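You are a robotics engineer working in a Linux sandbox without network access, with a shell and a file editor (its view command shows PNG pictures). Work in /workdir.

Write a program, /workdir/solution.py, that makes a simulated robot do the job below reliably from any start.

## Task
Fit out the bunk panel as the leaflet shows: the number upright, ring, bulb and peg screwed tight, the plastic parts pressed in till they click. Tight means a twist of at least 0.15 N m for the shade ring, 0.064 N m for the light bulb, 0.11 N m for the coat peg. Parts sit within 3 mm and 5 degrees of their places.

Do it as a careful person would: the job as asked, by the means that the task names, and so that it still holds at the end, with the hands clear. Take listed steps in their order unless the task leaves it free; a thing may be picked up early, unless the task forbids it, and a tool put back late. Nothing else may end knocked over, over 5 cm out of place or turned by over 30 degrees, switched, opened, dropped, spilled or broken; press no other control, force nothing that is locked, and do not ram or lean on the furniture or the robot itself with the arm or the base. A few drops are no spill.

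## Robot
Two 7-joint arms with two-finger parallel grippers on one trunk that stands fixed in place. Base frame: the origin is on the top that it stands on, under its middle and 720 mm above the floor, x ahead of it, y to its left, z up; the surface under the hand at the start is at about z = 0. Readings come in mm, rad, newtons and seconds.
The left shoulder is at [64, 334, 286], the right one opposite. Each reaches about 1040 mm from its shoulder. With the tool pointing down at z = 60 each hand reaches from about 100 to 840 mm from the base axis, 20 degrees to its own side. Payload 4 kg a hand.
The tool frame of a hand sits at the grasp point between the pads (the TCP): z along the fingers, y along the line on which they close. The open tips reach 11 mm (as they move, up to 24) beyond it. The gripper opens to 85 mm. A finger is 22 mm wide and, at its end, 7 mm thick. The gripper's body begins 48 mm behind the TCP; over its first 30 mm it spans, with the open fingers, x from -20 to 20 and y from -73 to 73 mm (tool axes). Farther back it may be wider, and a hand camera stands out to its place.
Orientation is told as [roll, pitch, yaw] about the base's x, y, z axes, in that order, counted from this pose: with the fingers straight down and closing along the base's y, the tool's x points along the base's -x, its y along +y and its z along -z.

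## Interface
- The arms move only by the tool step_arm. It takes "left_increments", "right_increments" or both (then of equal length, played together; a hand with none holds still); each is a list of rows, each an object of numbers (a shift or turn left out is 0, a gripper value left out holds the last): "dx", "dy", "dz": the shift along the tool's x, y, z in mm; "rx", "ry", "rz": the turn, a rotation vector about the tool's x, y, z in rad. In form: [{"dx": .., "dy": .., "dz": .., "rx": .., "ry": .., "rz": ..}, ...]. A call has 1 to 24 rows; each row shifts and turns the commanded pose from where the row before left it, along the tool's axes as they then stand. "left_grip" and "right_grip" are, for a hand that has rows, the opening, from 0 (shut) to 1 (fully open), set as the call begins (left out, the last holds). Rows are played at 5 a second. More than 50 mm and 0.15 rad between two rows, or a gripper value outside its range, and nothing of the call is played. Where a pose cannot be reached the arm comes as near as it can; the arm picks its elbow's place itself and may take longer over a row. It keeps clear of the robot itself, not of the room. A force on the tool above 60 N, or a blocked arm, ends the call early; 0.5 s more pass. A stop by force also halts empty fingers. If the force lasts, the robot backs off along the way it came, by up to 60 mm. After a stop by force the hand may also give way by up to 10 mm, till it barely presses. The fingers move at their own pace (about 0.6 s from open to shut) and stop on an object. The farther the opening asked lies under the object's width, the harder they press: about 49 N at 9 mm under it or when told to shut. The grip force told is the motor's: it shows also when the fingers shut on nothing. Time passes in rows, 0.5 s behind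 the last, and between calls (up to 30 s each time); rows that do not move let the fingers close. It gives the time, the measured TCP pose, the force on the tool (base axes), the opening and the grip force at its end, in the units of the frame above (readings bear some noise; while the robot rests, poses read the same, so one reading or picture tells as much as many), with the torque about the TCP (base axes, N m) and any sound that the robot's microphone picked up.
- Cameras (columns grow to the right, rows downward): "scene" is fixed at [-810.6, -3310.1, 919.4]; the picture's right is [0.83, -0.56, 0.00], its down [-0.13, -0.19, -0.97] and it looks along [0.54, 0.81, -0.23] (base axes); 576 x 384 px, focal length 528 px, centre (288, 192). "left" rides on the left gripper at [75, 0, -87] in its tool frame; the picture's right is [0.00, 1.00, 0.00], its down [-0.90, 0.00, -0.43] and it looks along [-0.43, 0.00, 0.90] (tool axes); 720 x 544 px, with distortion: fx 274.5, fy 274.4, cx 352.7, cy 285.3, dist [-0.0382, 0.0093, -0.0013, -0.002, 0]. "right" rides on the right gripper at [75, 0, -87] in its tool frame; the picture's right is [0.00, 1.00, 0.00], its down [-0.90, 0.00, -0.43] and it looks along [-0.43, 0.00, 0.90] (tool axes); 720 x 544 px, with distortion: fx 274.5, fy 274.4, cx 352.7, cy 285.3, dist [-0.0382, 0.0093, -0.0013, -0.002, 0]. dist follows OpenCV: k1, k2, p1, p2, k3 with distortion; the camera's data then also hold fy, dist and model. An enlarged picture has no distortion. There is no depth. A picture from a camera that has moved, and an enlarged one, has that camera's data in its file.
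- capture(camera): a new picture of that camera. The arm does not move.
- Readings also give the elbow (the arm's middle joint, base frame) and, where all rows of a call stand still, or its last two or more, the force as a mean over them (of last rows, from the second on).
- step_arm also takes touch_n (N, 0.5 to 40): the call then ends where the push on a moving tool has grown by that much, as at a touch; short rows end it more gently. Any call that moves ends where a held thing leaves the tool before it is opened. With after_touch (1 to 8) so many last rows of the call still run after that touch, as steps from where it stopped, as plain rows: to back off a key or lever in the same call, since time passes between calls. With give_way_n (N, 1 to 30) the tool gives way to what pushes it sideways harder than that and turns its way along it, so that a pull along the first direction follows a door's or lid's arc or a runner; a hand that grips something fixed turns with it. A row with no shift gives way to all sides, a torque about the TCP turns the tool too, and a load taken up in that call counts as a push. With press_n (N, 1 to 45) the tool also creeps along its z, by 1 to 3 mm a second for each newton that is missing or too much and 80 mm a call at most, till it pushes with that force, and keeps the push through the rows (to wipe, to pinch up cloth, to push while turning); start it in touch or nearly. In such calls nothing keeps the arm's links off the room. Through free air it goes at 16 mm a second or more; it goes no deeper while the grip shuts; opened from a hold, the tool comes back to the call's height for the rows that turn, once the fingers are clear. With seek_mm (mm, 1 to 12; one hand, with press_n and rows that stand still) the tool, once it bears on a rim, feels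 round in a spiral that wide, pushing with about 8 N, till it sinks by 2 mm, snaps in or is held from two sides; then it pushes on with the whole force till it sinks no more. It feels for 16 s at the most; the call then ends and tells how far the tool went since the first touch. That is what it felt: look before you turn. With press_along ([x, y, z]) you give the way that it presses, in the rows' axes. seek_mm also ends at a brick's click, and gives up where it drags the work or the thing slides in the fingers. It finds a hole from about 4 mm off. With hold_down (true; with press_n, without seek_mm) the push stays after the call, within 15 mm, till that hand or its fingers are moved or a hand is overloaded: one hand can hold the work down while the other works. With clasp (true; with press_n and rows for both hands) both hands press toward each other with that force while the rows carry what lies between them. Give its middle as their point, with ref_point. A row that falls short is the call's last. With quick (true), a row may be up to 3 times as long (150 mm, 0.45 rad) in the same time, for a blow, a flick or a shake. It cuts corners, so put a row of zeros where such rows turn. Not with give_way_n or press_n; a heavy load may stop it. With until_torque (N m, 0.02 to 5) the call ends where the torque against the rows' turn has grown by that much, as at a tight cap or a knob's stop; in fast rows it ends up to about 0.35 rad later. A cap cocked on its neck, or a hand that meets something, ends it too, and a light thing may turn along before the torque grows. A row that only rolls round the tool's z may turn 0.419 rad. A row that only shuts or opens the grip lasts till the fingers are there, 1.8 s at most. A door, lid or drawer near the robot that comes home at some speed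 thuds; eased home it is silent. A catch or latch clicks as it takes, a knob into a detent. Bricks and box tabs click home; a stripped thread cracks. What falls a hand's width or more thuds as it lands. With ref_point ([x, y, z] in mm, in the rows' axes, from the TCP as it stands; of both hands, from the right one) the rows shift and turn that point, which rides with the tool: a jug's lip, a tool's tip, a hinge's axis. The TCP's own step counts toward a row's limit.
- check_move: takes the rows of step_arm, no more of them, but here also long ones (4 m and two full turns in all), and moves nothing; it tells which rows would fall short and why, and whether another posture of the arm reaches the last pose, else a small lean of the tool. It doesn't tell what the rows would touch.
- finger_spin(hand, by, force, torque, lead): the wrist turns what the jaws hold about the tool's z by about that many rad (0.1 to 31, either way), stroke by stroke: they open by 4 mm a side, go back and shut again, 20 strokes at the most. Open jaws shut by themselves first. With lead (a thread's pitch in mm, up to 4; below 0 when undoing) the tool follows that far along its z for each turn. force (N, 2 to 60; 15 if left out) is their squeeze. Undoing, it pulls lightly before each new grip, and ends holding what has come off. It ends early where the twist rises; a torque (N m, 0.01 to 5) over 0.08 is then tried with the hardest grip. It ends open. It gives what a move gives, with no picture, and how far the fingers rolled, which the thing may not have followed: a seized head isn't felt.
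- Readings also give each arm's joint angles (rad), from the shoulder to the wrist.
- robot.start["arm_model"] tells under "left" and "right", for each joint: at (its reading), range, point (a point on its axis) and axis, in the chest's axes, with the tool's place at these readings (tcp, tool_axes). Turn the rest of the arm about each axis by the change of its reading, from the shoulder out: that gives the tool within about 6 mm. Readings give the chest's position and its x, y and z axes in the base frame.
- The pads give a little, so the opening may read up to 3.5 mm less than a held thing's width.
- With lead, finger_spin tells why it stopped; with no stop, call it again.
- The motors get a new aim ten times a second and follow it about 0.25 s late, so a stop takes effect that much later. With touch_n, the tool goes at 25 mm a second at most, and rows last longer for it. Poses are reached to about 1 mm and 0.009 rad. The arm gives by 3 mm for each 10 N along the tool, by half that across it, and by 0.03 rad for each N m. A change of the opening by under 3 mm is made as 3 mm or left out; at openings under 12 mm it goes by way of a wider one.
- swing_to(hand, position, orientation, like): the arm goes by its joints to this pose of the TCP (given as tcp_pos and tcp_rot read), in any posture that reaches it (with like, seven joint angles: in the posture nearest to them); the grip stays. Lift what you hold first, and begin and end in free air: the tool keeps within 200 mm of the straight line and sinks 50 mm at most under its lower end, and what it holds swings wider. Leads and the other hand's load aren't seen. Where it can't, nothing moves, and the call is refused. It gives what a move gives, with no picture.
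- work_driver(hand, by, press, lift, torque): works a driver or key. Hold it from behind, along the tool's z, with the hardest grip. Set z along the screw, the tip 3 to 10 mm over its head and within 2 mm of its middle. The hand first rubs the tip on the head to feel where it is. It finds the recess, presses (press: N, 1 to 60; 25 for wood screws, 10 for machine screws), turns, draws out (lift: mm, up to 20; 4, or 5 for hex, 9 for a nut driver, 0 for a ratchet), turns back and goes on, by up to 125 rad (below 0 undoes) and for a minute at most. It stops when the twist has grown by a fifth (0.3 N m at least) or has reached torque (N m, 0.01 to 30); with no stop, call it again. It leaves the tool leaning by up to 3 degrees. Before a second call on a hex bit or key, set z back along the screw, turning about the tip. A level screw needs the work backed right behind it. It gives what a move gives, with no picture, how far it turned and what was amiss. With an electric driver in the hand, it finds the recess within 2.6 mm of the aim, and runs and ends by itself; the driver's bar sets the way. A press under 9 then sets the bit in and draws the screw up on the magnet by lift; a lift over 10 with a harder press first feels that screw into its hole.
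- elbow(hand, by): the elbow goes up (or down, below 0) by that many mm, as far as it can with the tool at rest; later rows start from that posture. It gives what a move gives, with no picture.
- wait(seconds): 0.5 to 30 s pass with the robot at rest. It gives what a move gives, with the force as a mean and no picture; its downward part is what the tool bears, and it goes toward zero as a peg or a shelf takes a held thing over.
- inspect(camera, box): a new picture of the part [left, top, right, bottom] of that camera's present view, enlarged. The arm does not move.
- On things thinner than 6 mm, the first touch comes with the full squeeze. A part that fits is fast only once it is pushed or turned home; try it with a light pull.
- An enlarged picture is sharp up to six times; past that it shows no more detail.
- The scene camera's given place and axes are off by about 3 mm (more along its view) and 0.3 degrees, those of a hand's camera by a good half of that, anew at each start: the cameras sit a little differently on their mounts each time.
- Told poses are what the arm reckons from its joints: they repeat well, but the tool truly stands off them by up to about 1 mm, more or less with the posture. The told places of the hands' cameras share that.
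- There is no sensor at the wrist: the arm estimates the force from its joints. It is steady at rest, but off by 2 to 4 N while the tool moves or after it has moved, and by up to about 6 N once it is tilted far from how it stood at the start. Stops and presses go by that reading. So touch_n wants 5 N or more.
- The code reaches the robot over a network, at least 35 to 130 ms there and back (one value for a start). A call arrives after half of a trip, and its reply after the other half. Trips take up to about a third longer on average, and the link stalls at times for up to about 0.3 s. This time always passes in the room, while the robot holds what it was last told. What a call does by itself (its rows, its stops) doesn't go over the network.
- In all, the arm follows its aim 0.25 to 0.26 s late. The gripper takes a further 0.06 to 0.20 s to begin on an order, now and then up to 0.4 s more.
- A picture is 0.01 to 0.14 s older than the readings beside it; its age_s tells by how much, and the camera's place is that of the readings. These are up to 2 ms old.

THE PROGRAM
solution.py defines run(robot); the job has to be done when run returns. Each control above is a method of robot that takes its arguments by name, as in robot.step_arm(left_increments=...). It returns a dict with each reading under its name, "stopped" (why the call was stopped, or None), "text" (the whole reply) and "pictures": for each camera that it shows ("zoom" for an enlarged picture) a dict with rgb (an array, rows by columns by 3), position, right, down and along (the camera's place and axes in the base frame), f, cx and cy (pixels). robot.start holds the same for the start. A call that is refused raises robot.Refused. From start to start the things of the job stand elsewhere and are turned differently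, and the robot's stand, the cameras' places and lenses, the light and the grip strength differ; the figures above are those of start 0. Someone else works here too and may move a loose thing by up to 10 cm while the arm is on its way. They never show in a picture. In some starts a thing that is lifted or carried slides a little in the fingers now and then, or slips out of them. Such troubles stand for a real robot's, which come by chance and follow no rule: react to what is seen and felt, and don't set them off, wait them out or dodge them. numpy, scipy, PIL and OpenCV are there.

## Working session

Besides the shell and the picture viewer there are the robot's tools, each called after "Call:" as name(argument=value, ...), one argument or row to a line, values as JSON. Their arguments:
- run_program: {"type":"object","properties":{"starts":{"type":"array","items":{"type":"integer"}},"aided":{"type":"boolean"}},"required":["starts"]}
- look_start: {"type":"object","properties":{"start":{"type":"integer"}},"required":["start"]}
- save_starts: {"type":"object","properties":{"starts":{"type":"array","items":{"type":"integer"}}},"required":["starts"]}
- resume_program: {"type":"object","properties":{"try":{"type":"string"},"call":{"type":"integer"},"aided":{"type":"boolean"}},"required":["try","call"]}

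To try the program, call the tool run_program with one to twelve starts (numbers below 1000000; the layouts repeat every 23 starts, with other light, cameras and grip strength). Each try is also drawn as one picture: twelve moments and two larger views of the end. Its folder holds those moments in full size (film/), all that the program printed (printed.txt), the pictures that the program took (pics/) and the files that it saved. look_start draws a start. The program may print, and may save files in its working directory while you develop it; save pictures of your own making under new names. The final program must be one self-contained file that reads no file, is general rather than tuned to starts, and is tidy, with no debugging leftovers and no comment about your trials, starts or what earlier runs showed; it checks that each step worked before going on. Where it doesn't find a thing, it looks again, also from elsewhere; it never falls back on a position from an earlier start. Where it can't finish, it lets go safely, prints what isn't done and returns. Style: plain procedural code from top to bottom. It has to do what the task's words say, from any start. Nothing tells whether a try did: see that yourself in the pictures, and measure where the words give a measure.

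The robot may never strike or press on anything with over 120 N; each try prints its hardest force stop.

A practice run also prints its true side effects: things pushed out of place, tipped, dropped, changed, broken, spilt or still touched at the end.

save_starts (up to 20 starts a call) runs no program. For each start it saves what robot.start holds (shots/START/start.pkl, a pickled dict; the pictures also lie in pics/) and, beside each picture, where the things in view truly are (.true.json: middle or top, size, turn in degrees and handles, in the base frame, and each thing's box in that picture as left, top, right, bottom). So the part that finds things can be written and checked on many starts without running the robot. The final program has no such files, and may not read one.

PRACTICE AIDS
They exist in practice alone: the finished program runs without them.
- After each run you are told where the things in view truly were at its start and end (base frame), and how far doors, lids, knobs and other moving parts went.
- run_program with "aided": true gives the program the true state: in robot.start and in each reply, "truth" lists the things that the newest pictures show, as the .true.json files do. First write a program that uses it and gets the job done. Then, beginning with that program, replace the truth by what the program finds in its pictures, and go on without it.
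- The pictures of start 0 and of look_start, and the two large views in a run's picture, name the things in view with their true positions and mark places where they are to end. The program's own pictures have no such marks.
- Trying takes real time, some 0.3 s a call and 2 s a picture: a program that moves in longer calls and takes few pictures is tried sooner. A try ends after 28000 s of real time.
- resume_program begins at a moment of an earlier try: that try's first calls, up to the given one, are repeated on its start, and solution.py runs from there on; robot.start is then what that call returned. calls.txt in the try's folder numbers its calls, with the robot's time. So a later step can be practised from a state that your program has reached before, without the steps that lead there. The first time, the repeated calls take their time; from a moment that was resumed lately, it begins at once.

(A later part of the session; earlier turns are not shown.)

```bash
cd /workdir && ls && wc -l src/*.py && cat mk.sh
```

```text
dev
log.txt
mk.sh
pics
runs
shots
solution.py
src
start0
summ.py
summ.txt
v
   85 src/a_head.py
  159 src/b_shapes.py
  181 src/c_vision.py
  189 src/c_wfind.py
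  135 src/d_kin.py
  246 src/e_travel.py
  212 src/f_look.py
  208 src/g_plan.py
  220 src/h_handle.py
  237 src/i_fit.py
 1872 total
#!/bin/bash
cd /workdir; cat src/*.py dev/log.py "$@" > solution.py; python3 -c "import solution"
```

```bash
cd /workdir && cat src/a_head.py src/b_shapes.py
```

```text
"""Fit out the bunk panel as the leaflet shows.

Lengths are in mm and angles in rad. A pose is a 4 x 4 matrix in the base frame.
Each part is modelled by convex solids and is found by matching that model to pictures from the
hand cameras. A part is stood upright where needed, taken from above and measured in the fingers
before it is pressed or screwed home.
"""
from functools import lru_cache
from itertools import islice, product
from types import SimpleNamespace

import cv2
import numpy as np
from scipy.optimize import least_squares
from scipy.spatial import ConvexHull
from scipy.spatial.distance import cdist
from scipy.spatial.transform import Rotation

X, Y, Z = np.eye(3)
HANDS = ("left", "right")


class Trouble(Exception):
    """A step did not go as planned."""


# ---------------------------------------------------------------- poses

def shift(x=0.0, y=0.0, z=0.0):
    pose = np.eye(4)
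    pose[:3, 3] = x, y, z
    return pose


def turn(axis, angle=1.0):
    pose = np.eye(4)
    pose[:3, :3] = cv2.Rodrigues(np.asarray(axis, float) * angle)[0]
    return pose


def inverse(pose):
    return np.linalg.inv(pose)


def apply(pose, points):
    return np.asarray(points, float) @ pose[:3, :3].T + pose[:3, 3]


def unit(vector):
    return vector / np.maximum(np.linalg.norm(vector, axis=-1, keepdims=True), 1e-9)


def rotation_between(a, b):
    """The rotation vector, in the axes of a, that turns pose a into pose b."""
    return Rotation.from_matrix(a[:3, :3].T @ b[:3, :3]).as_rotvec()


def distance(a, b):
    return float(np.linalg.norm(a[:3, 3] - b[:3, 3]))


def angle_between(a, b):
    return float(np.arccos(np.clip((np.sum(a[:3, :3] * b[:3, :3]) - 1) / 2, -1, 1)))


def heading_of(pose):
    return np.arctan2(pose[1, 0], pose[0, 0])


def between(a, b, share):
    """The pose part of the way along the straight move from a to b."""
    return shift(*((b[:3, 3] - a[:3, 3]) * share)) @ a @ turn(rotation_between(a, b), share)


def wrap(angle):
    return (angle + np.pi) % (2 * np.pi) - np.pi


def nudge(step):
    """A pose from a shift and a rotation vector."""
    return shift(*step[:3]) @ turn(step[3:])


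DOWN = turn(Y, np.pi)


# ---------------------------------------------------------------- shapes

def box(length, width, low, high, x=0.0, y=0.0):
    return np.array([[x + i * length / 2, y + j * width / 2, z]
                     for i in (-1, 1) for j in (-1, 1) for z in (low, high)])


def plug(length, width, high):
    """A box with a lead-in chamfer at its foot."""
    return np.vstack([box(length, width, 1.5, high), box(length - 3, width - 3, 0, 1.5)])


def circle(radius, z, x=0.0, y=0.0, corners=32):
    angles = np.arange(corners) * 2 * np.pi / corners
    return np.column_stack([x + radius * np.cos(angles), y + radius * np.sin(angles), np.full(corners, z)])


def lathe(*profile):
    return np.vstack([circle(radius, z) for radius, z in profile])


def rectangle(length, width, z, x=0.0, y=0.0):
    return box(length, width, z, z, x, y)[[0, 4, 6, 2]]


def plate(outline, thickness, across):
    """An upright plate from its outline; it is thin along the axis numbered `across`."""
    return np.vstack([np.insert(np.array(outline, float), across, side * thickness / 2, axis=1) for side in (-1, 1)])


def solid(points):
    hull = ConvexHull(points)
    return SimpleNamespace(points=hull.points[hull.vertices], planes=np.unique(hull.equations.round(5), axis=0))


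def creases(points):
    """The edges of a convex solid: both ends and the normals of both faces."""
    hull = ConvexHull(points)
    normals = hull.equations[:, :3]
    for i, neighbours in enumerate(hull.neighbors):
        for corner, j in enumerate(neighbours):
            if i < j and normals[i] @ normals[j] < 0.9999:
                yield *hull.points[np.delete(hull.simplices[i], corner)], normals[i], normals[j]


def lying(corners, middle, axis, angle):
    """A body turned over by this angle, resting on the level with its middle over the origin."""
    pose = turn(axis, angle)
    x, y, _ = apply(pose, middle)
    return shift(-x, -y, -apply(pose, corners)[:, 2].min()) @ pose


def stable_rests(corners, middle, symmetry):
    """The ways in which a body can lie on a level top."""
    angles, rests = np.radians(np.arange(360)), []
    for axis in (Y,) if symmetry >= 4 else (Y, X):
        ups = Rotation.from_rotvec(-angles[:, None] * axis).apply(Z)
        height = ((middle - corners) @ ups.T).max(axis=0)
        lowest = np.all([height <= np.roll(height, i) for i in range(-10, 11)], axis=0)
        for i in np.flatnonzero(lowest):
            if (symmetry == 1 or i <= 180) and (axis is Y or i % 180):
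                rests.append(lying(corners, middle, axis, angles[i]))
    return rests


def shape(colour, symmetry, solids, marks=(), holes=(), spacing=1.5):
    """A model from convex solids, with outlines of marks and holes on its level faces.

    `symmetry` tells how many times in a full turn about its z it looks the same.
    """
    edges = [edge for points in solids for edge in creases(points)]
    for line in (*marks, *holes):
        normal = Z if line[0, 2] > 0 else -Z
        edges += [(a, b, normal, normal) for a, b in zip(line, np.roll(line, 1, axis=0))]
    samples = []
    for a, b, first, second in edges:
        count = max(1, int(np.linalg.norm(b - a) / spacing) - 1)
        samples += [(a + (b - a) * t, unit(b - a), first, second) for t in np.arange(1, count + 1) / (count + 1)]
    corners = np.vstack(solids)
    middle = np.average([points.mean(axis=0) for points in solids], axis=0,
                        weights=[ConvexHull(points).volume for points in solids])
    return SimpleNamespace(colour=colour, symmetry=symmetry, solids=[solid(points) for points in solids],
                           holes=list(holes), edges=np.array(samples), corners=corners, middle=middle,
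                           radius=np.linalg.norm(corners - middle, axis=1).max(),
                           rests=stable_rests(corners, middle, symmetry))


ROUND = 24
PANEL_TOP = 24.0
LAMP_AT, TILE_AT, FRAME_AT, STUD_AT = (-98.0, 46.0), (-28.0, 50.0), (72.0, 48.0), (0.0, -78.0)
SLOT_X, SLOT_Y, BAY_PITCH = 85.0, -54.0, 29.0
MODULES = ("orange module", "blue module", "black module")
BRACKETS = ("left bracket", "right bracket")

MODULE_BODY = np.vstack([box(24, 32, 1.5, 28.5), box(21, 29, 0, 30)])
END_FOR_END = shift(z=30) @ turn(Y, np.pi)
GLOBE = [(22.5 * np.cos(a), 53.5 + 22.5 * np.sin(a)) for a in np.radians(np.arange(-78, 79, 13))]
SEVEN = np.array([[-9.4, 12.4, 23], [9.5, 12.4, 23], [9.5, 8.1, 23], [0.5, -12.6, 23], [-5.6, -12.6, 23],
                  [3.2, 7.4, 23], [-9.4, 7.4, 23]])
BRACKET = shape("brown", 1, [
    plug(9, 40, 15),
    plate([(-30, 15), (13, 15), (13, 71), (3, 71), (-30, 27)], 9, 0),
    plate([(13, 15), (23, 15), (23, 43), (13, 43)], 9, 0),
    plate([(23, 15), (34, 15), (34, 71), (23, 71)], 9, 0)])

SHAPES = {
    "leaflet": shape("paper", 2, [plate([(-96, 0), (96, 0), (0, 265)], 420, 0)], spacing=8.0),
    "panel": shape("pine", 1, [box(300, 200, 0, PANEL_TOP), lathe((3, 24), (3, 36)) + [*STUD_AT, 0]], spacing=3.0, holes=[
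        rectangle(28.6, 28.6, PANEL_TOP, *LAMP_AT), rectangle(28.6, 28.6, PANEL_TOP, *TILE_AT),
        rectangle(92.6, 42.6, PANEL_TOP, *FRAME_AT), rectangle(9.6, 40.6, PANEL_TOP, -SLOT_X, SLOT_Y),
        rectangle(9.6, 40.6, PANEL_TOP, SLOT_X, SLOT_Y)]),
    "block": shape("tan", 2, [box(244, 144, 0, 18)], spacing=4.0),
    "ledge": shape("teal", 2, [
        plate([(-115, 28), (115, 28), (115, 58), (105, 68), (-105, 68), (-115, 58)], 9, 1),
        box(160, 9, 0, 28), box(25, 9, 0, 28, -102.5), box(25, 9, 0, 28, 102.5)], spacing=3.0),
    **{name: BRACKET for name in BRACKETS},
    "cover": shape("white", 2, [np.vstack([box(114, 58, 0, 11), box(112, 56, 0, 12)])], spacing=2.0,
                   holes=[rectangle(83.6, 33.6, 12)]),
    "frame": shape("grey", 2, [plug(92, 42, 14), box(108, 54, 14, 17)], spacing=2.0,
                   holes=[rectangle(24.6, 32.6, 17, i * BAY_PITCH) for i in (-1, 0, 1)]),
    "shade": shape("green", ROUND, [lathe((28.3, 0), (29.4, 13))], marks=[circle(13.4, 0), circle(27.3, 13)],
                   holes=[circle(13.4, 2)]),
    "tile": shape("red", 4, [plug(28, 28, 12), box(35.5, 35.5, 12.3, 22.7)]),
    "holder": shape("black", 4, [plug(28, 28, 14), lathe((24, 14), (24, 21), (23, 22)),
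                                 lathe((13, 22), (13, 46.8), (11.8, 48))], marks=[circle(9, 48)]),
    **{name: shape(name.split()[0], 2, [MODULE_BODY]) for name in MODULES},
    "stand": shape("pine", 4, [box(48, 48, 0, 22)], holes=[rectangle(15.3, 15.3, 22)]),
    "bulb": shape("white", ROUND, [lathe((3, 0), (6.7, 3.3), (6.7, 20.8)), lathe((8.3, 20.8), (18.3, 42)),
                                   lathe(*GLOBE, (0.5, 76))], spacing=3.0),
    "ring": shape("white", ROUND, [lathe((18.6, 0), (18.6, 22))], holes=[circle(13.3, 22)]),
    "peg": shape("brown", ROUND, [lathe((11, 0), (11, 14), (8.3, 23)),
                                  lathe((8.3, 23), (15, 27), (15, 37), (12, 40))]),
}
SHAPES["bulb"].rests = [shift(z=4)] + [lying(SHAPES["bulb"].corners, SHAPES["bulb"].middle, Y, np.radians(angle))
                                       for angle in (71, 98)]
for slim in (BRACKET, SHAPES["ledge"]):
    slim.rests = [np.eye(4)] + [rest for rest in slim.rests if abs(rest[2, 2]) < 0.9]
for fixed in ("leaflet", "panel", "block", "stand"):
    SHAPES[fixed].rests = [np.eye(4)]

MAST = [lathe((51, 0), (51, 55)), box(90, 76, 50, 90), box(210, 58, 85, 110, -31),
        np.vstack([circle(18, 105), circle(30, 780, -170)])]
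COLUMNS = [lathe(*profile) + [60, y, 0] for y in (-330, 330) for profile in (((48, 0), (48, 200)), ((50, 170), (85, 250), (85, 340)))]
FIXTURES = shape(None, 1, MAST + COLUMNS, spacing=100.0)


def tip_reach(gap):
    """How far the finger tips stand out beyond the TCP at this opening."""
    return 11 + 57.15 * (np.sqrt(1 - ((gap / 2 - 5.3) / 57.15) ** 2) - 0.759)


def gripper_solids(gap):
    """The pads, fingers, links and palm in the tool's frame."""
    tip, half = tip_reach(gap), gap / 2
    right = [box(22, 7.5, tip - 38, tip, 0, half + 3.5), box(15, 8, tip - 45, tip - 6, 0, half + 11),
             np.vstack([box(40, 38, tip - 48, tip - 40, 0, half + 15), box(40, 66, -76, -75, 0, 38)])]
    return [solid(points * [1, side, 1]) for points in right for side in (-1, 1)] + [solid(box(32, 64, -76, -49))]
```

```bash
cd /workdir && cat src/c_vision.py src/c_wfind.py
```

```text
# ---------------------------------------------------------------- pictures

def project(picture, points):
    local = (points - picture.pose[:3, 3]) @ picture.pose[:3, :3]
    return picture.f * local[..., :2] / np.maximum(local[..., 2:], 5.0) + picture.centre


def on_level(picture, pixel, height):
    """Where the ray through a pixel meets the level at this height."""
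    ray = picture.pose[:3, :3] @ np.r_[(np.asarray(pixel) - picture.centre) / picture.f, 1.0]
    return picture.pose[:3, 3] + ray * (height - picture.pose[2, 3]) / min(ray[2], -0.05)


def camera_pose(data):
    pose = np.eye(4)
    pose[:3] = np.column_stack([data["right"], data["down"], data["along"], data["position"]])
    return pose


def lens_of(data):
    return SimpleNamespace(size=np.array(data["rgb"].shape[1::-1], float), f=data["f"],
                           centre=np.array([data["cx"], data["cy"]]))


def take_picture(job, hand, points=None, margin=0.0):
    """An undistorted picture from a hand: its whole view, or enlarged round these points."""
    lens = job.lenses[hand]
    size = lens.size
    low, high = np.zeros(2), size
    if points is not None:
        view = SimpleNamespace(pose=tool_pose(job, hand) @ job.mount[hand], f=lens.f, centre=lens.centre)
        pixels = np.clip(project(view, np.vstack([points + s * margin * a for a in (X, Y) for s in (-1, 1)])), 0, size)
        half = size / 2 * np.clip(np.max(np.ptp(pixels, axis=0) / size) * 1.1, 0.18, 1)
        middle = np.clip((pixels.min(axis=0) + pixels.max(axis=0)) / 2, half, size - half)
        low, high = middle - half, middle + half
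    data = job.robot.inspect(camera=hand, box=[int(v) for v in (*low, *high)])["pictures"]["zoom"]
    told = camera_pose(data)
    return SimpleNamespace(rgb=np.asarray(data["rgb"], np.float32), f=data["f"], told=told, hand=hand,
                           centre=np.array([data["cx"], data["cy"]]) - 0.5, pose=told @ job.camera_error[hand],
                           tool=told @ inverse(job.mount[hand]), gripper=gripper_solids(finger_gap(job, hand)),
                           colours=None)


def paint(mask, pixels, value):
    corners = cv2.convexHull(np.clip(pixels * 8, -1e6, 1e6).round().astype(np.int32))
    cv2.fillConvexPoly(mask, corners, value, shift=3)


def paint_solids(mask, picture, solids, pose, value):
    for body in solids:
        points = apply(pose, body.points)
        ahead = (points - picture.pose[:3, 3]) @ picture.pose[:3, 2] > 5
        if ahead.sum() > 2:
            paint(mask, project(picture, points[ahead]), value)


# ---------------------------------------------------------------- measuring by edges

def hidden(eye, points, solids, pose, swell):
    """Which points these solids, grown by `swell` mm, hide from the eye."""
    eye, points = apply(inverse(pose), eye), apply(inverse(pose), points)
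    result = np.zeros(len(points), bool)
    for body in solids:
        height = body.planes[:, :3] @ eye + body.planes[:, 3] - swell
        rate = (points - eye) @ body.planes[:, :3].T
        crossing = -height / np.where(np.abs(rate) < 1e-9, 1e-9, rate)
        enters = np.where(rate < 0, crossing, 0).max(axis=1)
        leaves = np.where(rate >= 0, crossing, 1).min(axis=1)
        result |= enters < np.minimum(leaves, 1)
    return result


def visible_edges(model, pose, picture, others):
    """Points on the model's edges that the picture shows, the edges' normals there, and weights."""
    points, along, first, second = model.edges.transpose(1, 0, 2)
    eye = picture.pose[:3, 3]
    sight = unit(apply(inverse(pose), eye) - points)
    facing_first, facing_second = np.sum(sight * first, axis=1), np.sum(sight * second, axis=1)
    bend = np.sum(first * second, axis=1)
    outline, drawn = facing_first * facing_second < 0, bend > 0.99995
    inner = ((bend < 0.85) | drawn) & (facing_first > 0.1) & (facing_second > 0.1)
    chosen = np.flatnonzero(outline | inner)
    places = apply(pose, points[chosen])
    pixels = project(picture, places)
    keep = np.all((pixels > 6) & (pixels < np.array(picture.rgb.shape[1::-1]) - 6), axis=1)
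    chosen, places = chosen[keep], places[keep]
    beside = apply(pose, points[chosen] + 0.3 * unit(first[chosen] + second[chosen]))
    keep = ~hidden(eye, beside, model.solids, pose, 0.0)
    keep &= ~hidden(eye, places, picture.gripper, picture.tool, 0.8)
    for other, other_pose in others:
        keep &= ~hidden(eye, beside, other.solids, other_pose, 0.1)
    chosen, places = chosen[keep], places[keep]
    tangent = unit(project(picture, apply(pose, points[chosen] + along[chosen])) - project(picture, places))
    return points[chosen], tangent[:, ::-1] * [1, -1], np.where(outline | drawn, 1.0, 0.5)[chosen]


def edge_strength(picture, pixels, normals, offsets):
    """The change of colour across each edge point, at these offsets along its normal."""
    def colours(across):
        total = 0
        for along in (-3, -1.5, 0, 1.5, 3):
            at = (pixels + along * normals[:, ::-1] * [1, -1])[:, None] + across[:, None] * normals[:, None]
            total += cv2.remap(picture.rgb, at.astype(np.float32), None, cv2.INTER_LINEAR,
                               borderMode=cv2.BORDER_REPLICATE)
        return total / 5
    return np.linalg.norm(colours(offsets + 1.0) - colours(offsets - 1.0), axis=2)


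def match_edges(model, pose, picture, others, reach):
    """Pair the model's visible edge points with the picture's edges within `reach` mm."""
    points, normals, weights = visible_edges(model, pose, picture, others)
    if len(points) < 5:
        return None
    places = apply(pose, points)
    pixels = project(picture, places)
    scale = picture.f / np.median((places - picture.pose[:3, 3]) @ picture.pose[:3, 2])
    span = max(reach * scale, 2.0)
    offsets = np.linspace(-span, span, 41)
    strength = edge_strength(picture, pixels, normals, offsets)
    before, here, after = strength[:, :-2], strength[:, 1:-1], strength[:, 2:]
    worth = ((here >= before) & (here > after)) * here / (here + 25) * np.exp(-2 * (offsets[1:-1] / span) ** 2)
    best = np.arange(len(points)), worth.argmax(axis=1)
    fine = (after[best] - before[best]) / np.maximum(4 * here[best] - 2 * before[best] - 2 * after[best], 1e-6)
    found = offsets[1:-1][best[1]] + np.clip(fine, -0.5, 0.5) * (offsets[1] - offsets[0])
    clear = (worth[best] > 0) * here[best] ** 2 / (here[best] ** 2 + 10 ** 2)
    return SimpleNamespace(picture=picture, points=points, normals=normals, weights=weights, clear=clear, scale=scale,
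                           span=span, strength=strength, level=np.sum(pixels * normals, axis=1), found=found)


def edge_shift(match, pose):
    """How many pixels each matched point moves along its normal when the model takes this pose."""
    return np.sum(project(match.picture, apply(pose, match.points)) * match.normals, axis=1) - match.level


def measure(model, pose, pictures, spread, others=(), axes=np.eye(4), reach=4.0):
    """Fit a model's edges to pictures.

    `spread` tells how far the given pose may be off, in shift and turn about these axes.
    Gives the pose and the share of the model's edges that the pictures bear out.
    """
    frame = axes.copy()
    frame[:3, 3] = apply(pose, model.middle)

    def posed(step):
        return frame @ nudge(step * spread) @ inverse(frame) @ pose

    def linearised(step, within):
        matches = [m for m in (match_edges(model, posed(step), p, others, within) for p in pictures) if m]
        probes = [posed(step + 0.01 * e) for e in np.eye(6)]
        return matches, [np.column_stack([edge_shift(m, probe) for probe in probes]) / 0.01 for m in matches]

    step = np.zeros(6)
    matches, slopes = linearised(step, reach)
    random = np.random.default_rng(0)
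    for width in (0.8, 0.4, 0.2, 0.1):
        trials = step + width * random.normal(size=(500, 6)) * np.linspace(0, 1, 500)[:, None] ** 0.3
        score = -0.003 * np.sum(trials ** 2, axis=1)
        for m, slope in zip(matches, slopes):
            soft = cv2.GaussianBlur(m.strength / (m.strength + 25), (0, 1), 0.3 + 2.5 * width)
            index = np.clip(np.rint(20 + 20 * trials @ slope.T / m.span), 0, 40).astype(int)
            score += soft[np.arange(len(soft)), index] @ m.weights / sum(k.weights.sum() for k in matches)
        step = trials[score.argmax()]
    agreement = 0.0
    for within in (reach / 2.5, 1.0, 0.8):
        matches, slopes = linearised(step, within)
        if not matches:
            return pose, 0.0
        slope = np.vstack([s / m.scale for m, s in zip(matches, slopes)])
        wanted = np.concatenate([m.found / m.scale for m in matches])
        trust = np.concatenate([m.weights * m.clear for m in matches])
        noise = np.concatenate([np.full(len(m.found), max(0.3, 0.8 / m.scale, within / 3)) for m in matches])
        change = np.zeros(6)
        for _ in range(6):
            closeness = 1 / (1 + ((wanted - slope @ change) / noise) ** 2)
            weight = trust * closeness ** 2 / noise ** 2
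            change = np.linalg.solve(slope.T * weight @ slope + np.eye(6), slope.T @ (weight * wanted) - step)
        step = step + change
        agreement = float(trust @ closeness / sum(m.weights.sum() for m in matches))
    return posed(step), agreement



# ---------------------------------------------------------------- finding by colour

TABLE_LOW, TABLE_HIGH = np.array([-70, -800]), np.array([760, 850])
TABLE_COLOUR = np.array([160, 195, 220], np.float32) / 255
HUE_SATURATION_VALUE = {
    "red": ((-20, 12), (0.15, 1), (0.2, 2)), "orange": ((16, 62), (0.4, 1), (0.4, 2)),
    "brown": ((5, 30), (0.25, 1), (0.08, 0.62)), "tan": ((15, 36), (0.3, 0.8), (0.3, 1.1)),
    "pine": ((31, 100), (0.1, 0.58), (0.3, 2)), "green": ((120, 165), (0.25, 1), (0.08, 0.8)),
    "teal": ((162, 194), (0.3, 1), (0.12, 1.1)), "blue": ((212, 232), (0.45, 1), (0.2, 2)),
    "black": ((-30, 330), (0, 0.5), (0, 0.42)), "grey": ((-30, 330), (0, 0.19), (0.15, 0.92))}


def on_table(points):
    return bool(np.all((points[..., :2] > TABLE_LOW) & (points[..., :2] < TABLE_HIGH)))


def colour_masks(picture):
    """A mask for each colour, judged against the table nearby so that light and colour cast drop out."""
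    rgb = cv2.GaussianBlur(picture.rgb, (0, 0), 0.8) + 1
    red, green, blue = rgb.transpose(2, 0, 1)
    tint = 1 - red / blue
    bluish = (tint > 0.07) & (tint < 0.45) & (green > red) & (green < 1.06 * blue) & (blue > 70)
    if bluish.mean() < 0.01:
        table = TABLE_COLOUR * 255
    else:
        usual = np.median(rgb[bluish], axis=0)
        alike = (bluish & (np.abs(tint / (1 - usual[0] / usual[2]) - 1) < 0.45)).astype(np.float32)[..., None]
        sums = cv2.blur(cv2.blur(np.dstack([rgb * alike, alike]), (61, 61)), (61, 61))
        table = (sums[..., :3] + 0.05 * usual) / (sums[..., 3:] + 0.05)
    hue, saturation, value = cv2.cvtColor(rgb / table * TABLE_COLOUR, cv2.COLOR_RGB2HSV).transpose(2, 0, 1)
    tones = (hue + 30) % 360 - 30, saturation, value
    masks = {colour: np.all([(tone >= low) & (tone <= high) for tone, (low, high) in zip(tones, limits)], axis=0)
             for colour, limits in HUE_SATURATION_VALUE.items()}
    paleness = 1 - tint / (1 - table[..., 0] / table[..., 2])
    masks["white"] = (paleness > 0.45) & (saturation < 0.2) & (value > 0.8)
    paper = (paleness > 0.6) & (saturation < 0.2) & (value > 0.65)
    masks["paper"] = paper | (masks["pine"] & (cv2.blur(paper.astype(np.float32), (61, 61)) > 0.2))
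    masks["table"] = (np.abs(hue - 207) < 18) & (np.abs(saturation - 0.27) < 0.15) & (value > 0.45)
    return masks


def free_view(picture, others):
    """The part of a picture that neither the robot nor these things hide."""
    mask = np.ones(picture.rgb.shape[:2], np.uint8)
    paint_solids(mask, picture, picture.gripper, picture.tool, 0)
    mask = cv2.erode(mask, np.ones((7, 7)))
    for model, pose in [(FIXTURES, np.eye(4)), *others]:
        paint_solids(mask, picture, model.solids, pose, 0)
    return cv2.erode(mask, np.ones((3, 3))) > 0


def coloured_view(picture, model, free):
    """The model's colour in a picture, at a size that just shows the model's shape."""
    if picture.colours is None:
        picture.colours = colour_masks(picture)
    size = min(1.0, 30 * picture.pose[2, 3] / (picture.f * model.radius))
    coloured, free = (cv2.resize(mask.astype(np.float32), None, fx=size, fy=size, interpolation=cv2.INTER_AREA)
                      for mask in (picture.colours[model.colour] & free, free))
    return SimpleNamespace(pose=picture.pose, f=picture.f * size, centre=(picture.centre + 0.5) * size - 0.5,
                           coloured=coloured, free=free)


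def colour_contrast(model, pose, views):
    """How much more of the model's colour there is within its outline than just round it."""
    total, seen = 0.0, 0.0
    for view in views:
        corners = apply(pose, model.corners)
        if ((corners - view.pose[:3, 3]) @ view.pose[:3, 2]).min() < -0.5 * model.radius:
            continue
        pixels = project(view, corners)
        low = np.maximum(pixels.min(axis=0) - 5, 0).astype(int)
        high = np.minimum(pixels.max(axis=0) + 6, view.free.shape[::-1]).astype(int)
        if np.any(high - low < 8):
            continue
        window = SimpleNamespace(pose=view.pose, f=view.f, centre=view.centre - low)
        inside = np.zeros((high - low)[::-1], np.uint8)
        paint_solids(inside, window, model.solids, pose, 1)
        around = cv2.dilate(inside, np.ones((7, 7))) - inside
        whole = inside.sum()
        for hole in model.holes if pose[2, 2] > 0.9 else ():
            paint(inside, project(window, apply(pose, hole)), 0)
        coloured, free = (image[low[1]:high[1], low[0]:high[0]] for image in (view.coloured, view.free))
        shown = np.vdot(free, inside)
        weight = shown / (inside.sum() + 1) * np.sqrt(whole)
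        total += weight * (np.vdot(coloured, inside) / (shown + 1) - np.vdot(coloured, around) / (np.vdot(free, around) + 1))
        seen += weight
    return total / (seen + 5)


def coloured_spots(model, views, height):
    """Places on the table where a view shows a patch of the model's colour, the likeliest first."""
    spots = []
    for view in views:
        patches = cv2.morphologyEx((view.coloured > 0.5).astype(np.uint8), cv2.MORPH_CLOSE, np.ones((3, 3)))
        _, _, stats, middles = cv2.connectedComponentsWithStats(patches)
        for area, middle in zip(stats[1:, cv2.CC_STAT_AREA], middles[1:]):
            spot = on_level(view, middle, height)
            share = area * (np.linalg.norm(spot - view.pose[:3, 3]) / view.f / model.radius) ** 2
            if area > 15 and 0.08 < share < 9 and on_table(spot):
                spots.append((abs(np.log(share / 1.5)), spot[:2]))
    chosen = []
    for _, spot in sorted(spots, key=lambda entry: entry[0]):
        if all(np.linalg.norm(spot - other) > 0.4 * model.radius for other in chosen):
            chosen.append(spot)
    return chosen[:30]


def climb(model, pose, views, shifts=(X, Y), turns=(Z,)):
    """Shift and turn a model along and about these axes till its outline suits the colours best."""
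    best = colour_contrast(model, pose, views)
    for step in model.radius * np.array([0.25, 0.1, 0.04]):
        for _ in range(8):
            middle = shift(*apply(pose, model.middle))
            moves = [shift(*(sign * step * axis)) for axis in shifts for sign in (-1, 1)]
            moves += [middle @ turn(axis, sign * step / model.radius) @ inverse(middle)
                      for axis in turns for sign in (-1, 1)]
            scores = [colour_contrast(model, change @ pose, views) for change in moves]
            if max(scores) <= best:
                break
            best, pose = max(scores), moves[np.argmax(scores)] @ pose
    return pose, best


def best_turned(model, rest, spot, views):
    """The model in this rest at this spot, turned the way that suits the colours best."""
    span = 2 * np.pi / (model.symmetry if abs(rest[2, 2]) > 0.99 else 1)
    poses = [shift(*spot) @ turn(Z, yaw) @ rest for yaw in np.arange(0, span - 0.01, np.pi / 8)]
    return max(((pose, colour_contrast(model, pose, views)) for pose in poses), key=lambda entry: entry[1])


def colour_views(model, pictures, others, level=0.0):
    masked = [(other, pose) for other, pose in others
              if other.colour == model.colour or (other.radius > 130 and (level == 0 or other.colour == "paper"))]
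    return [coloured_view(picture, model, free_view(picture, masked)) for picture in pictures]


def leading(entries, count):
    """The pairs of pose and score that score highest."""
    return sorted(entries, key=lambda entry: -entry[1])[:count]


def search(model, pictures, others, spots=None, level=0.0):
    """Search pictures for a model that rests at this level. Gives its pose, or None, and a score."""
    views = colour_views(model, pictures, others, level)
    if spots is None:
        spots = coloured_spots(model, views, level + min(model.middle[2], 25))
    guesses = [leading([best_turned(model, rest, (*spot, level), views) for rest in model.rests], 1)[0]
               for spot in spots]
    best, best_score = None, 0.0
    for lead, lead_contrast in leading([climb(model, pose, views) for pose, _ in leading(guesses, 8)], 4):
        if lead_contrast < 1.2 * best_score:
            break
        spot = (*apply(lead, model.middle)[:2], level)
        for rest in model.rests:
            pose, contrast = climb(model, best_turned(model, rest, spot, views)[0], views)
            if contrast < 0.6 * lead_contrast:
                continue
            slack = 0.04 * model.radius + 2
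            spread = np.array([slack, slack, 1.0, 0.003, 0.003, 2 * slack / model.radius])
            middle = shift(*apply(pose, model.middle))
            for yaw in np.arange(4) * np.pi / 2:
                guess = middle @ turn(Z, yaw) @ inverse(middle) @ pose
                if colour_contrast(model, guess, views) < 0.75 * contrast:
                    continue
                found, agreement = measure(model, guess, pictures, spread, others, reach=slack)
                score = colour_contrast(model, found, views) * agreement * (1.0 if found[2, 2] > 0.9 else 0.85)
                if score > best_score and on_table(apply(found, model.corners)):
                    best, best_score = found, score
                if model.symmetry >= 4 and abs(rest[2, 2]) > 0.99:
                    break
    return best, best_score


def search_in_space(model, pictures, others):
    """Search views from several sides for a model that may lie at any height and slant. Gives its pose and a score."""
    views, guesses, found = colour_views(model, pictures, others, level=1.0), [], [(None, 0.0)]
    for level in (0, 12, 24, 40, 60):
        for spot, rest in product(coloured_spots(model, views, level + min(model.middle[2], 25))[:4], model.rests):
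            guesses.append(best_turned(model, rest, (*spot, level), views))
    leads = [entry for rest in model.rests
             for entry in leading([guess for guess in guesses if np.allclose(guess[0][2, :3], rest[2, :3])], 3)]
    for pose, _ in leading([climb(model, pose, views, (X, Y, Z), (X, Y, Z)) for pose, _ in leads], 5):
        for slack in (3.0, 1.5):
            spread = slack * np.r_[np.ones(3), np.full(3, 1.5 / model.radius)]
            pose, agreement = measure(model, pose, pictures, spread, others, reach=2 * slack)
        found.append((pose, agreement * colour_contrast(model, pose, views)))
    return leading(found, 1)[0]
```

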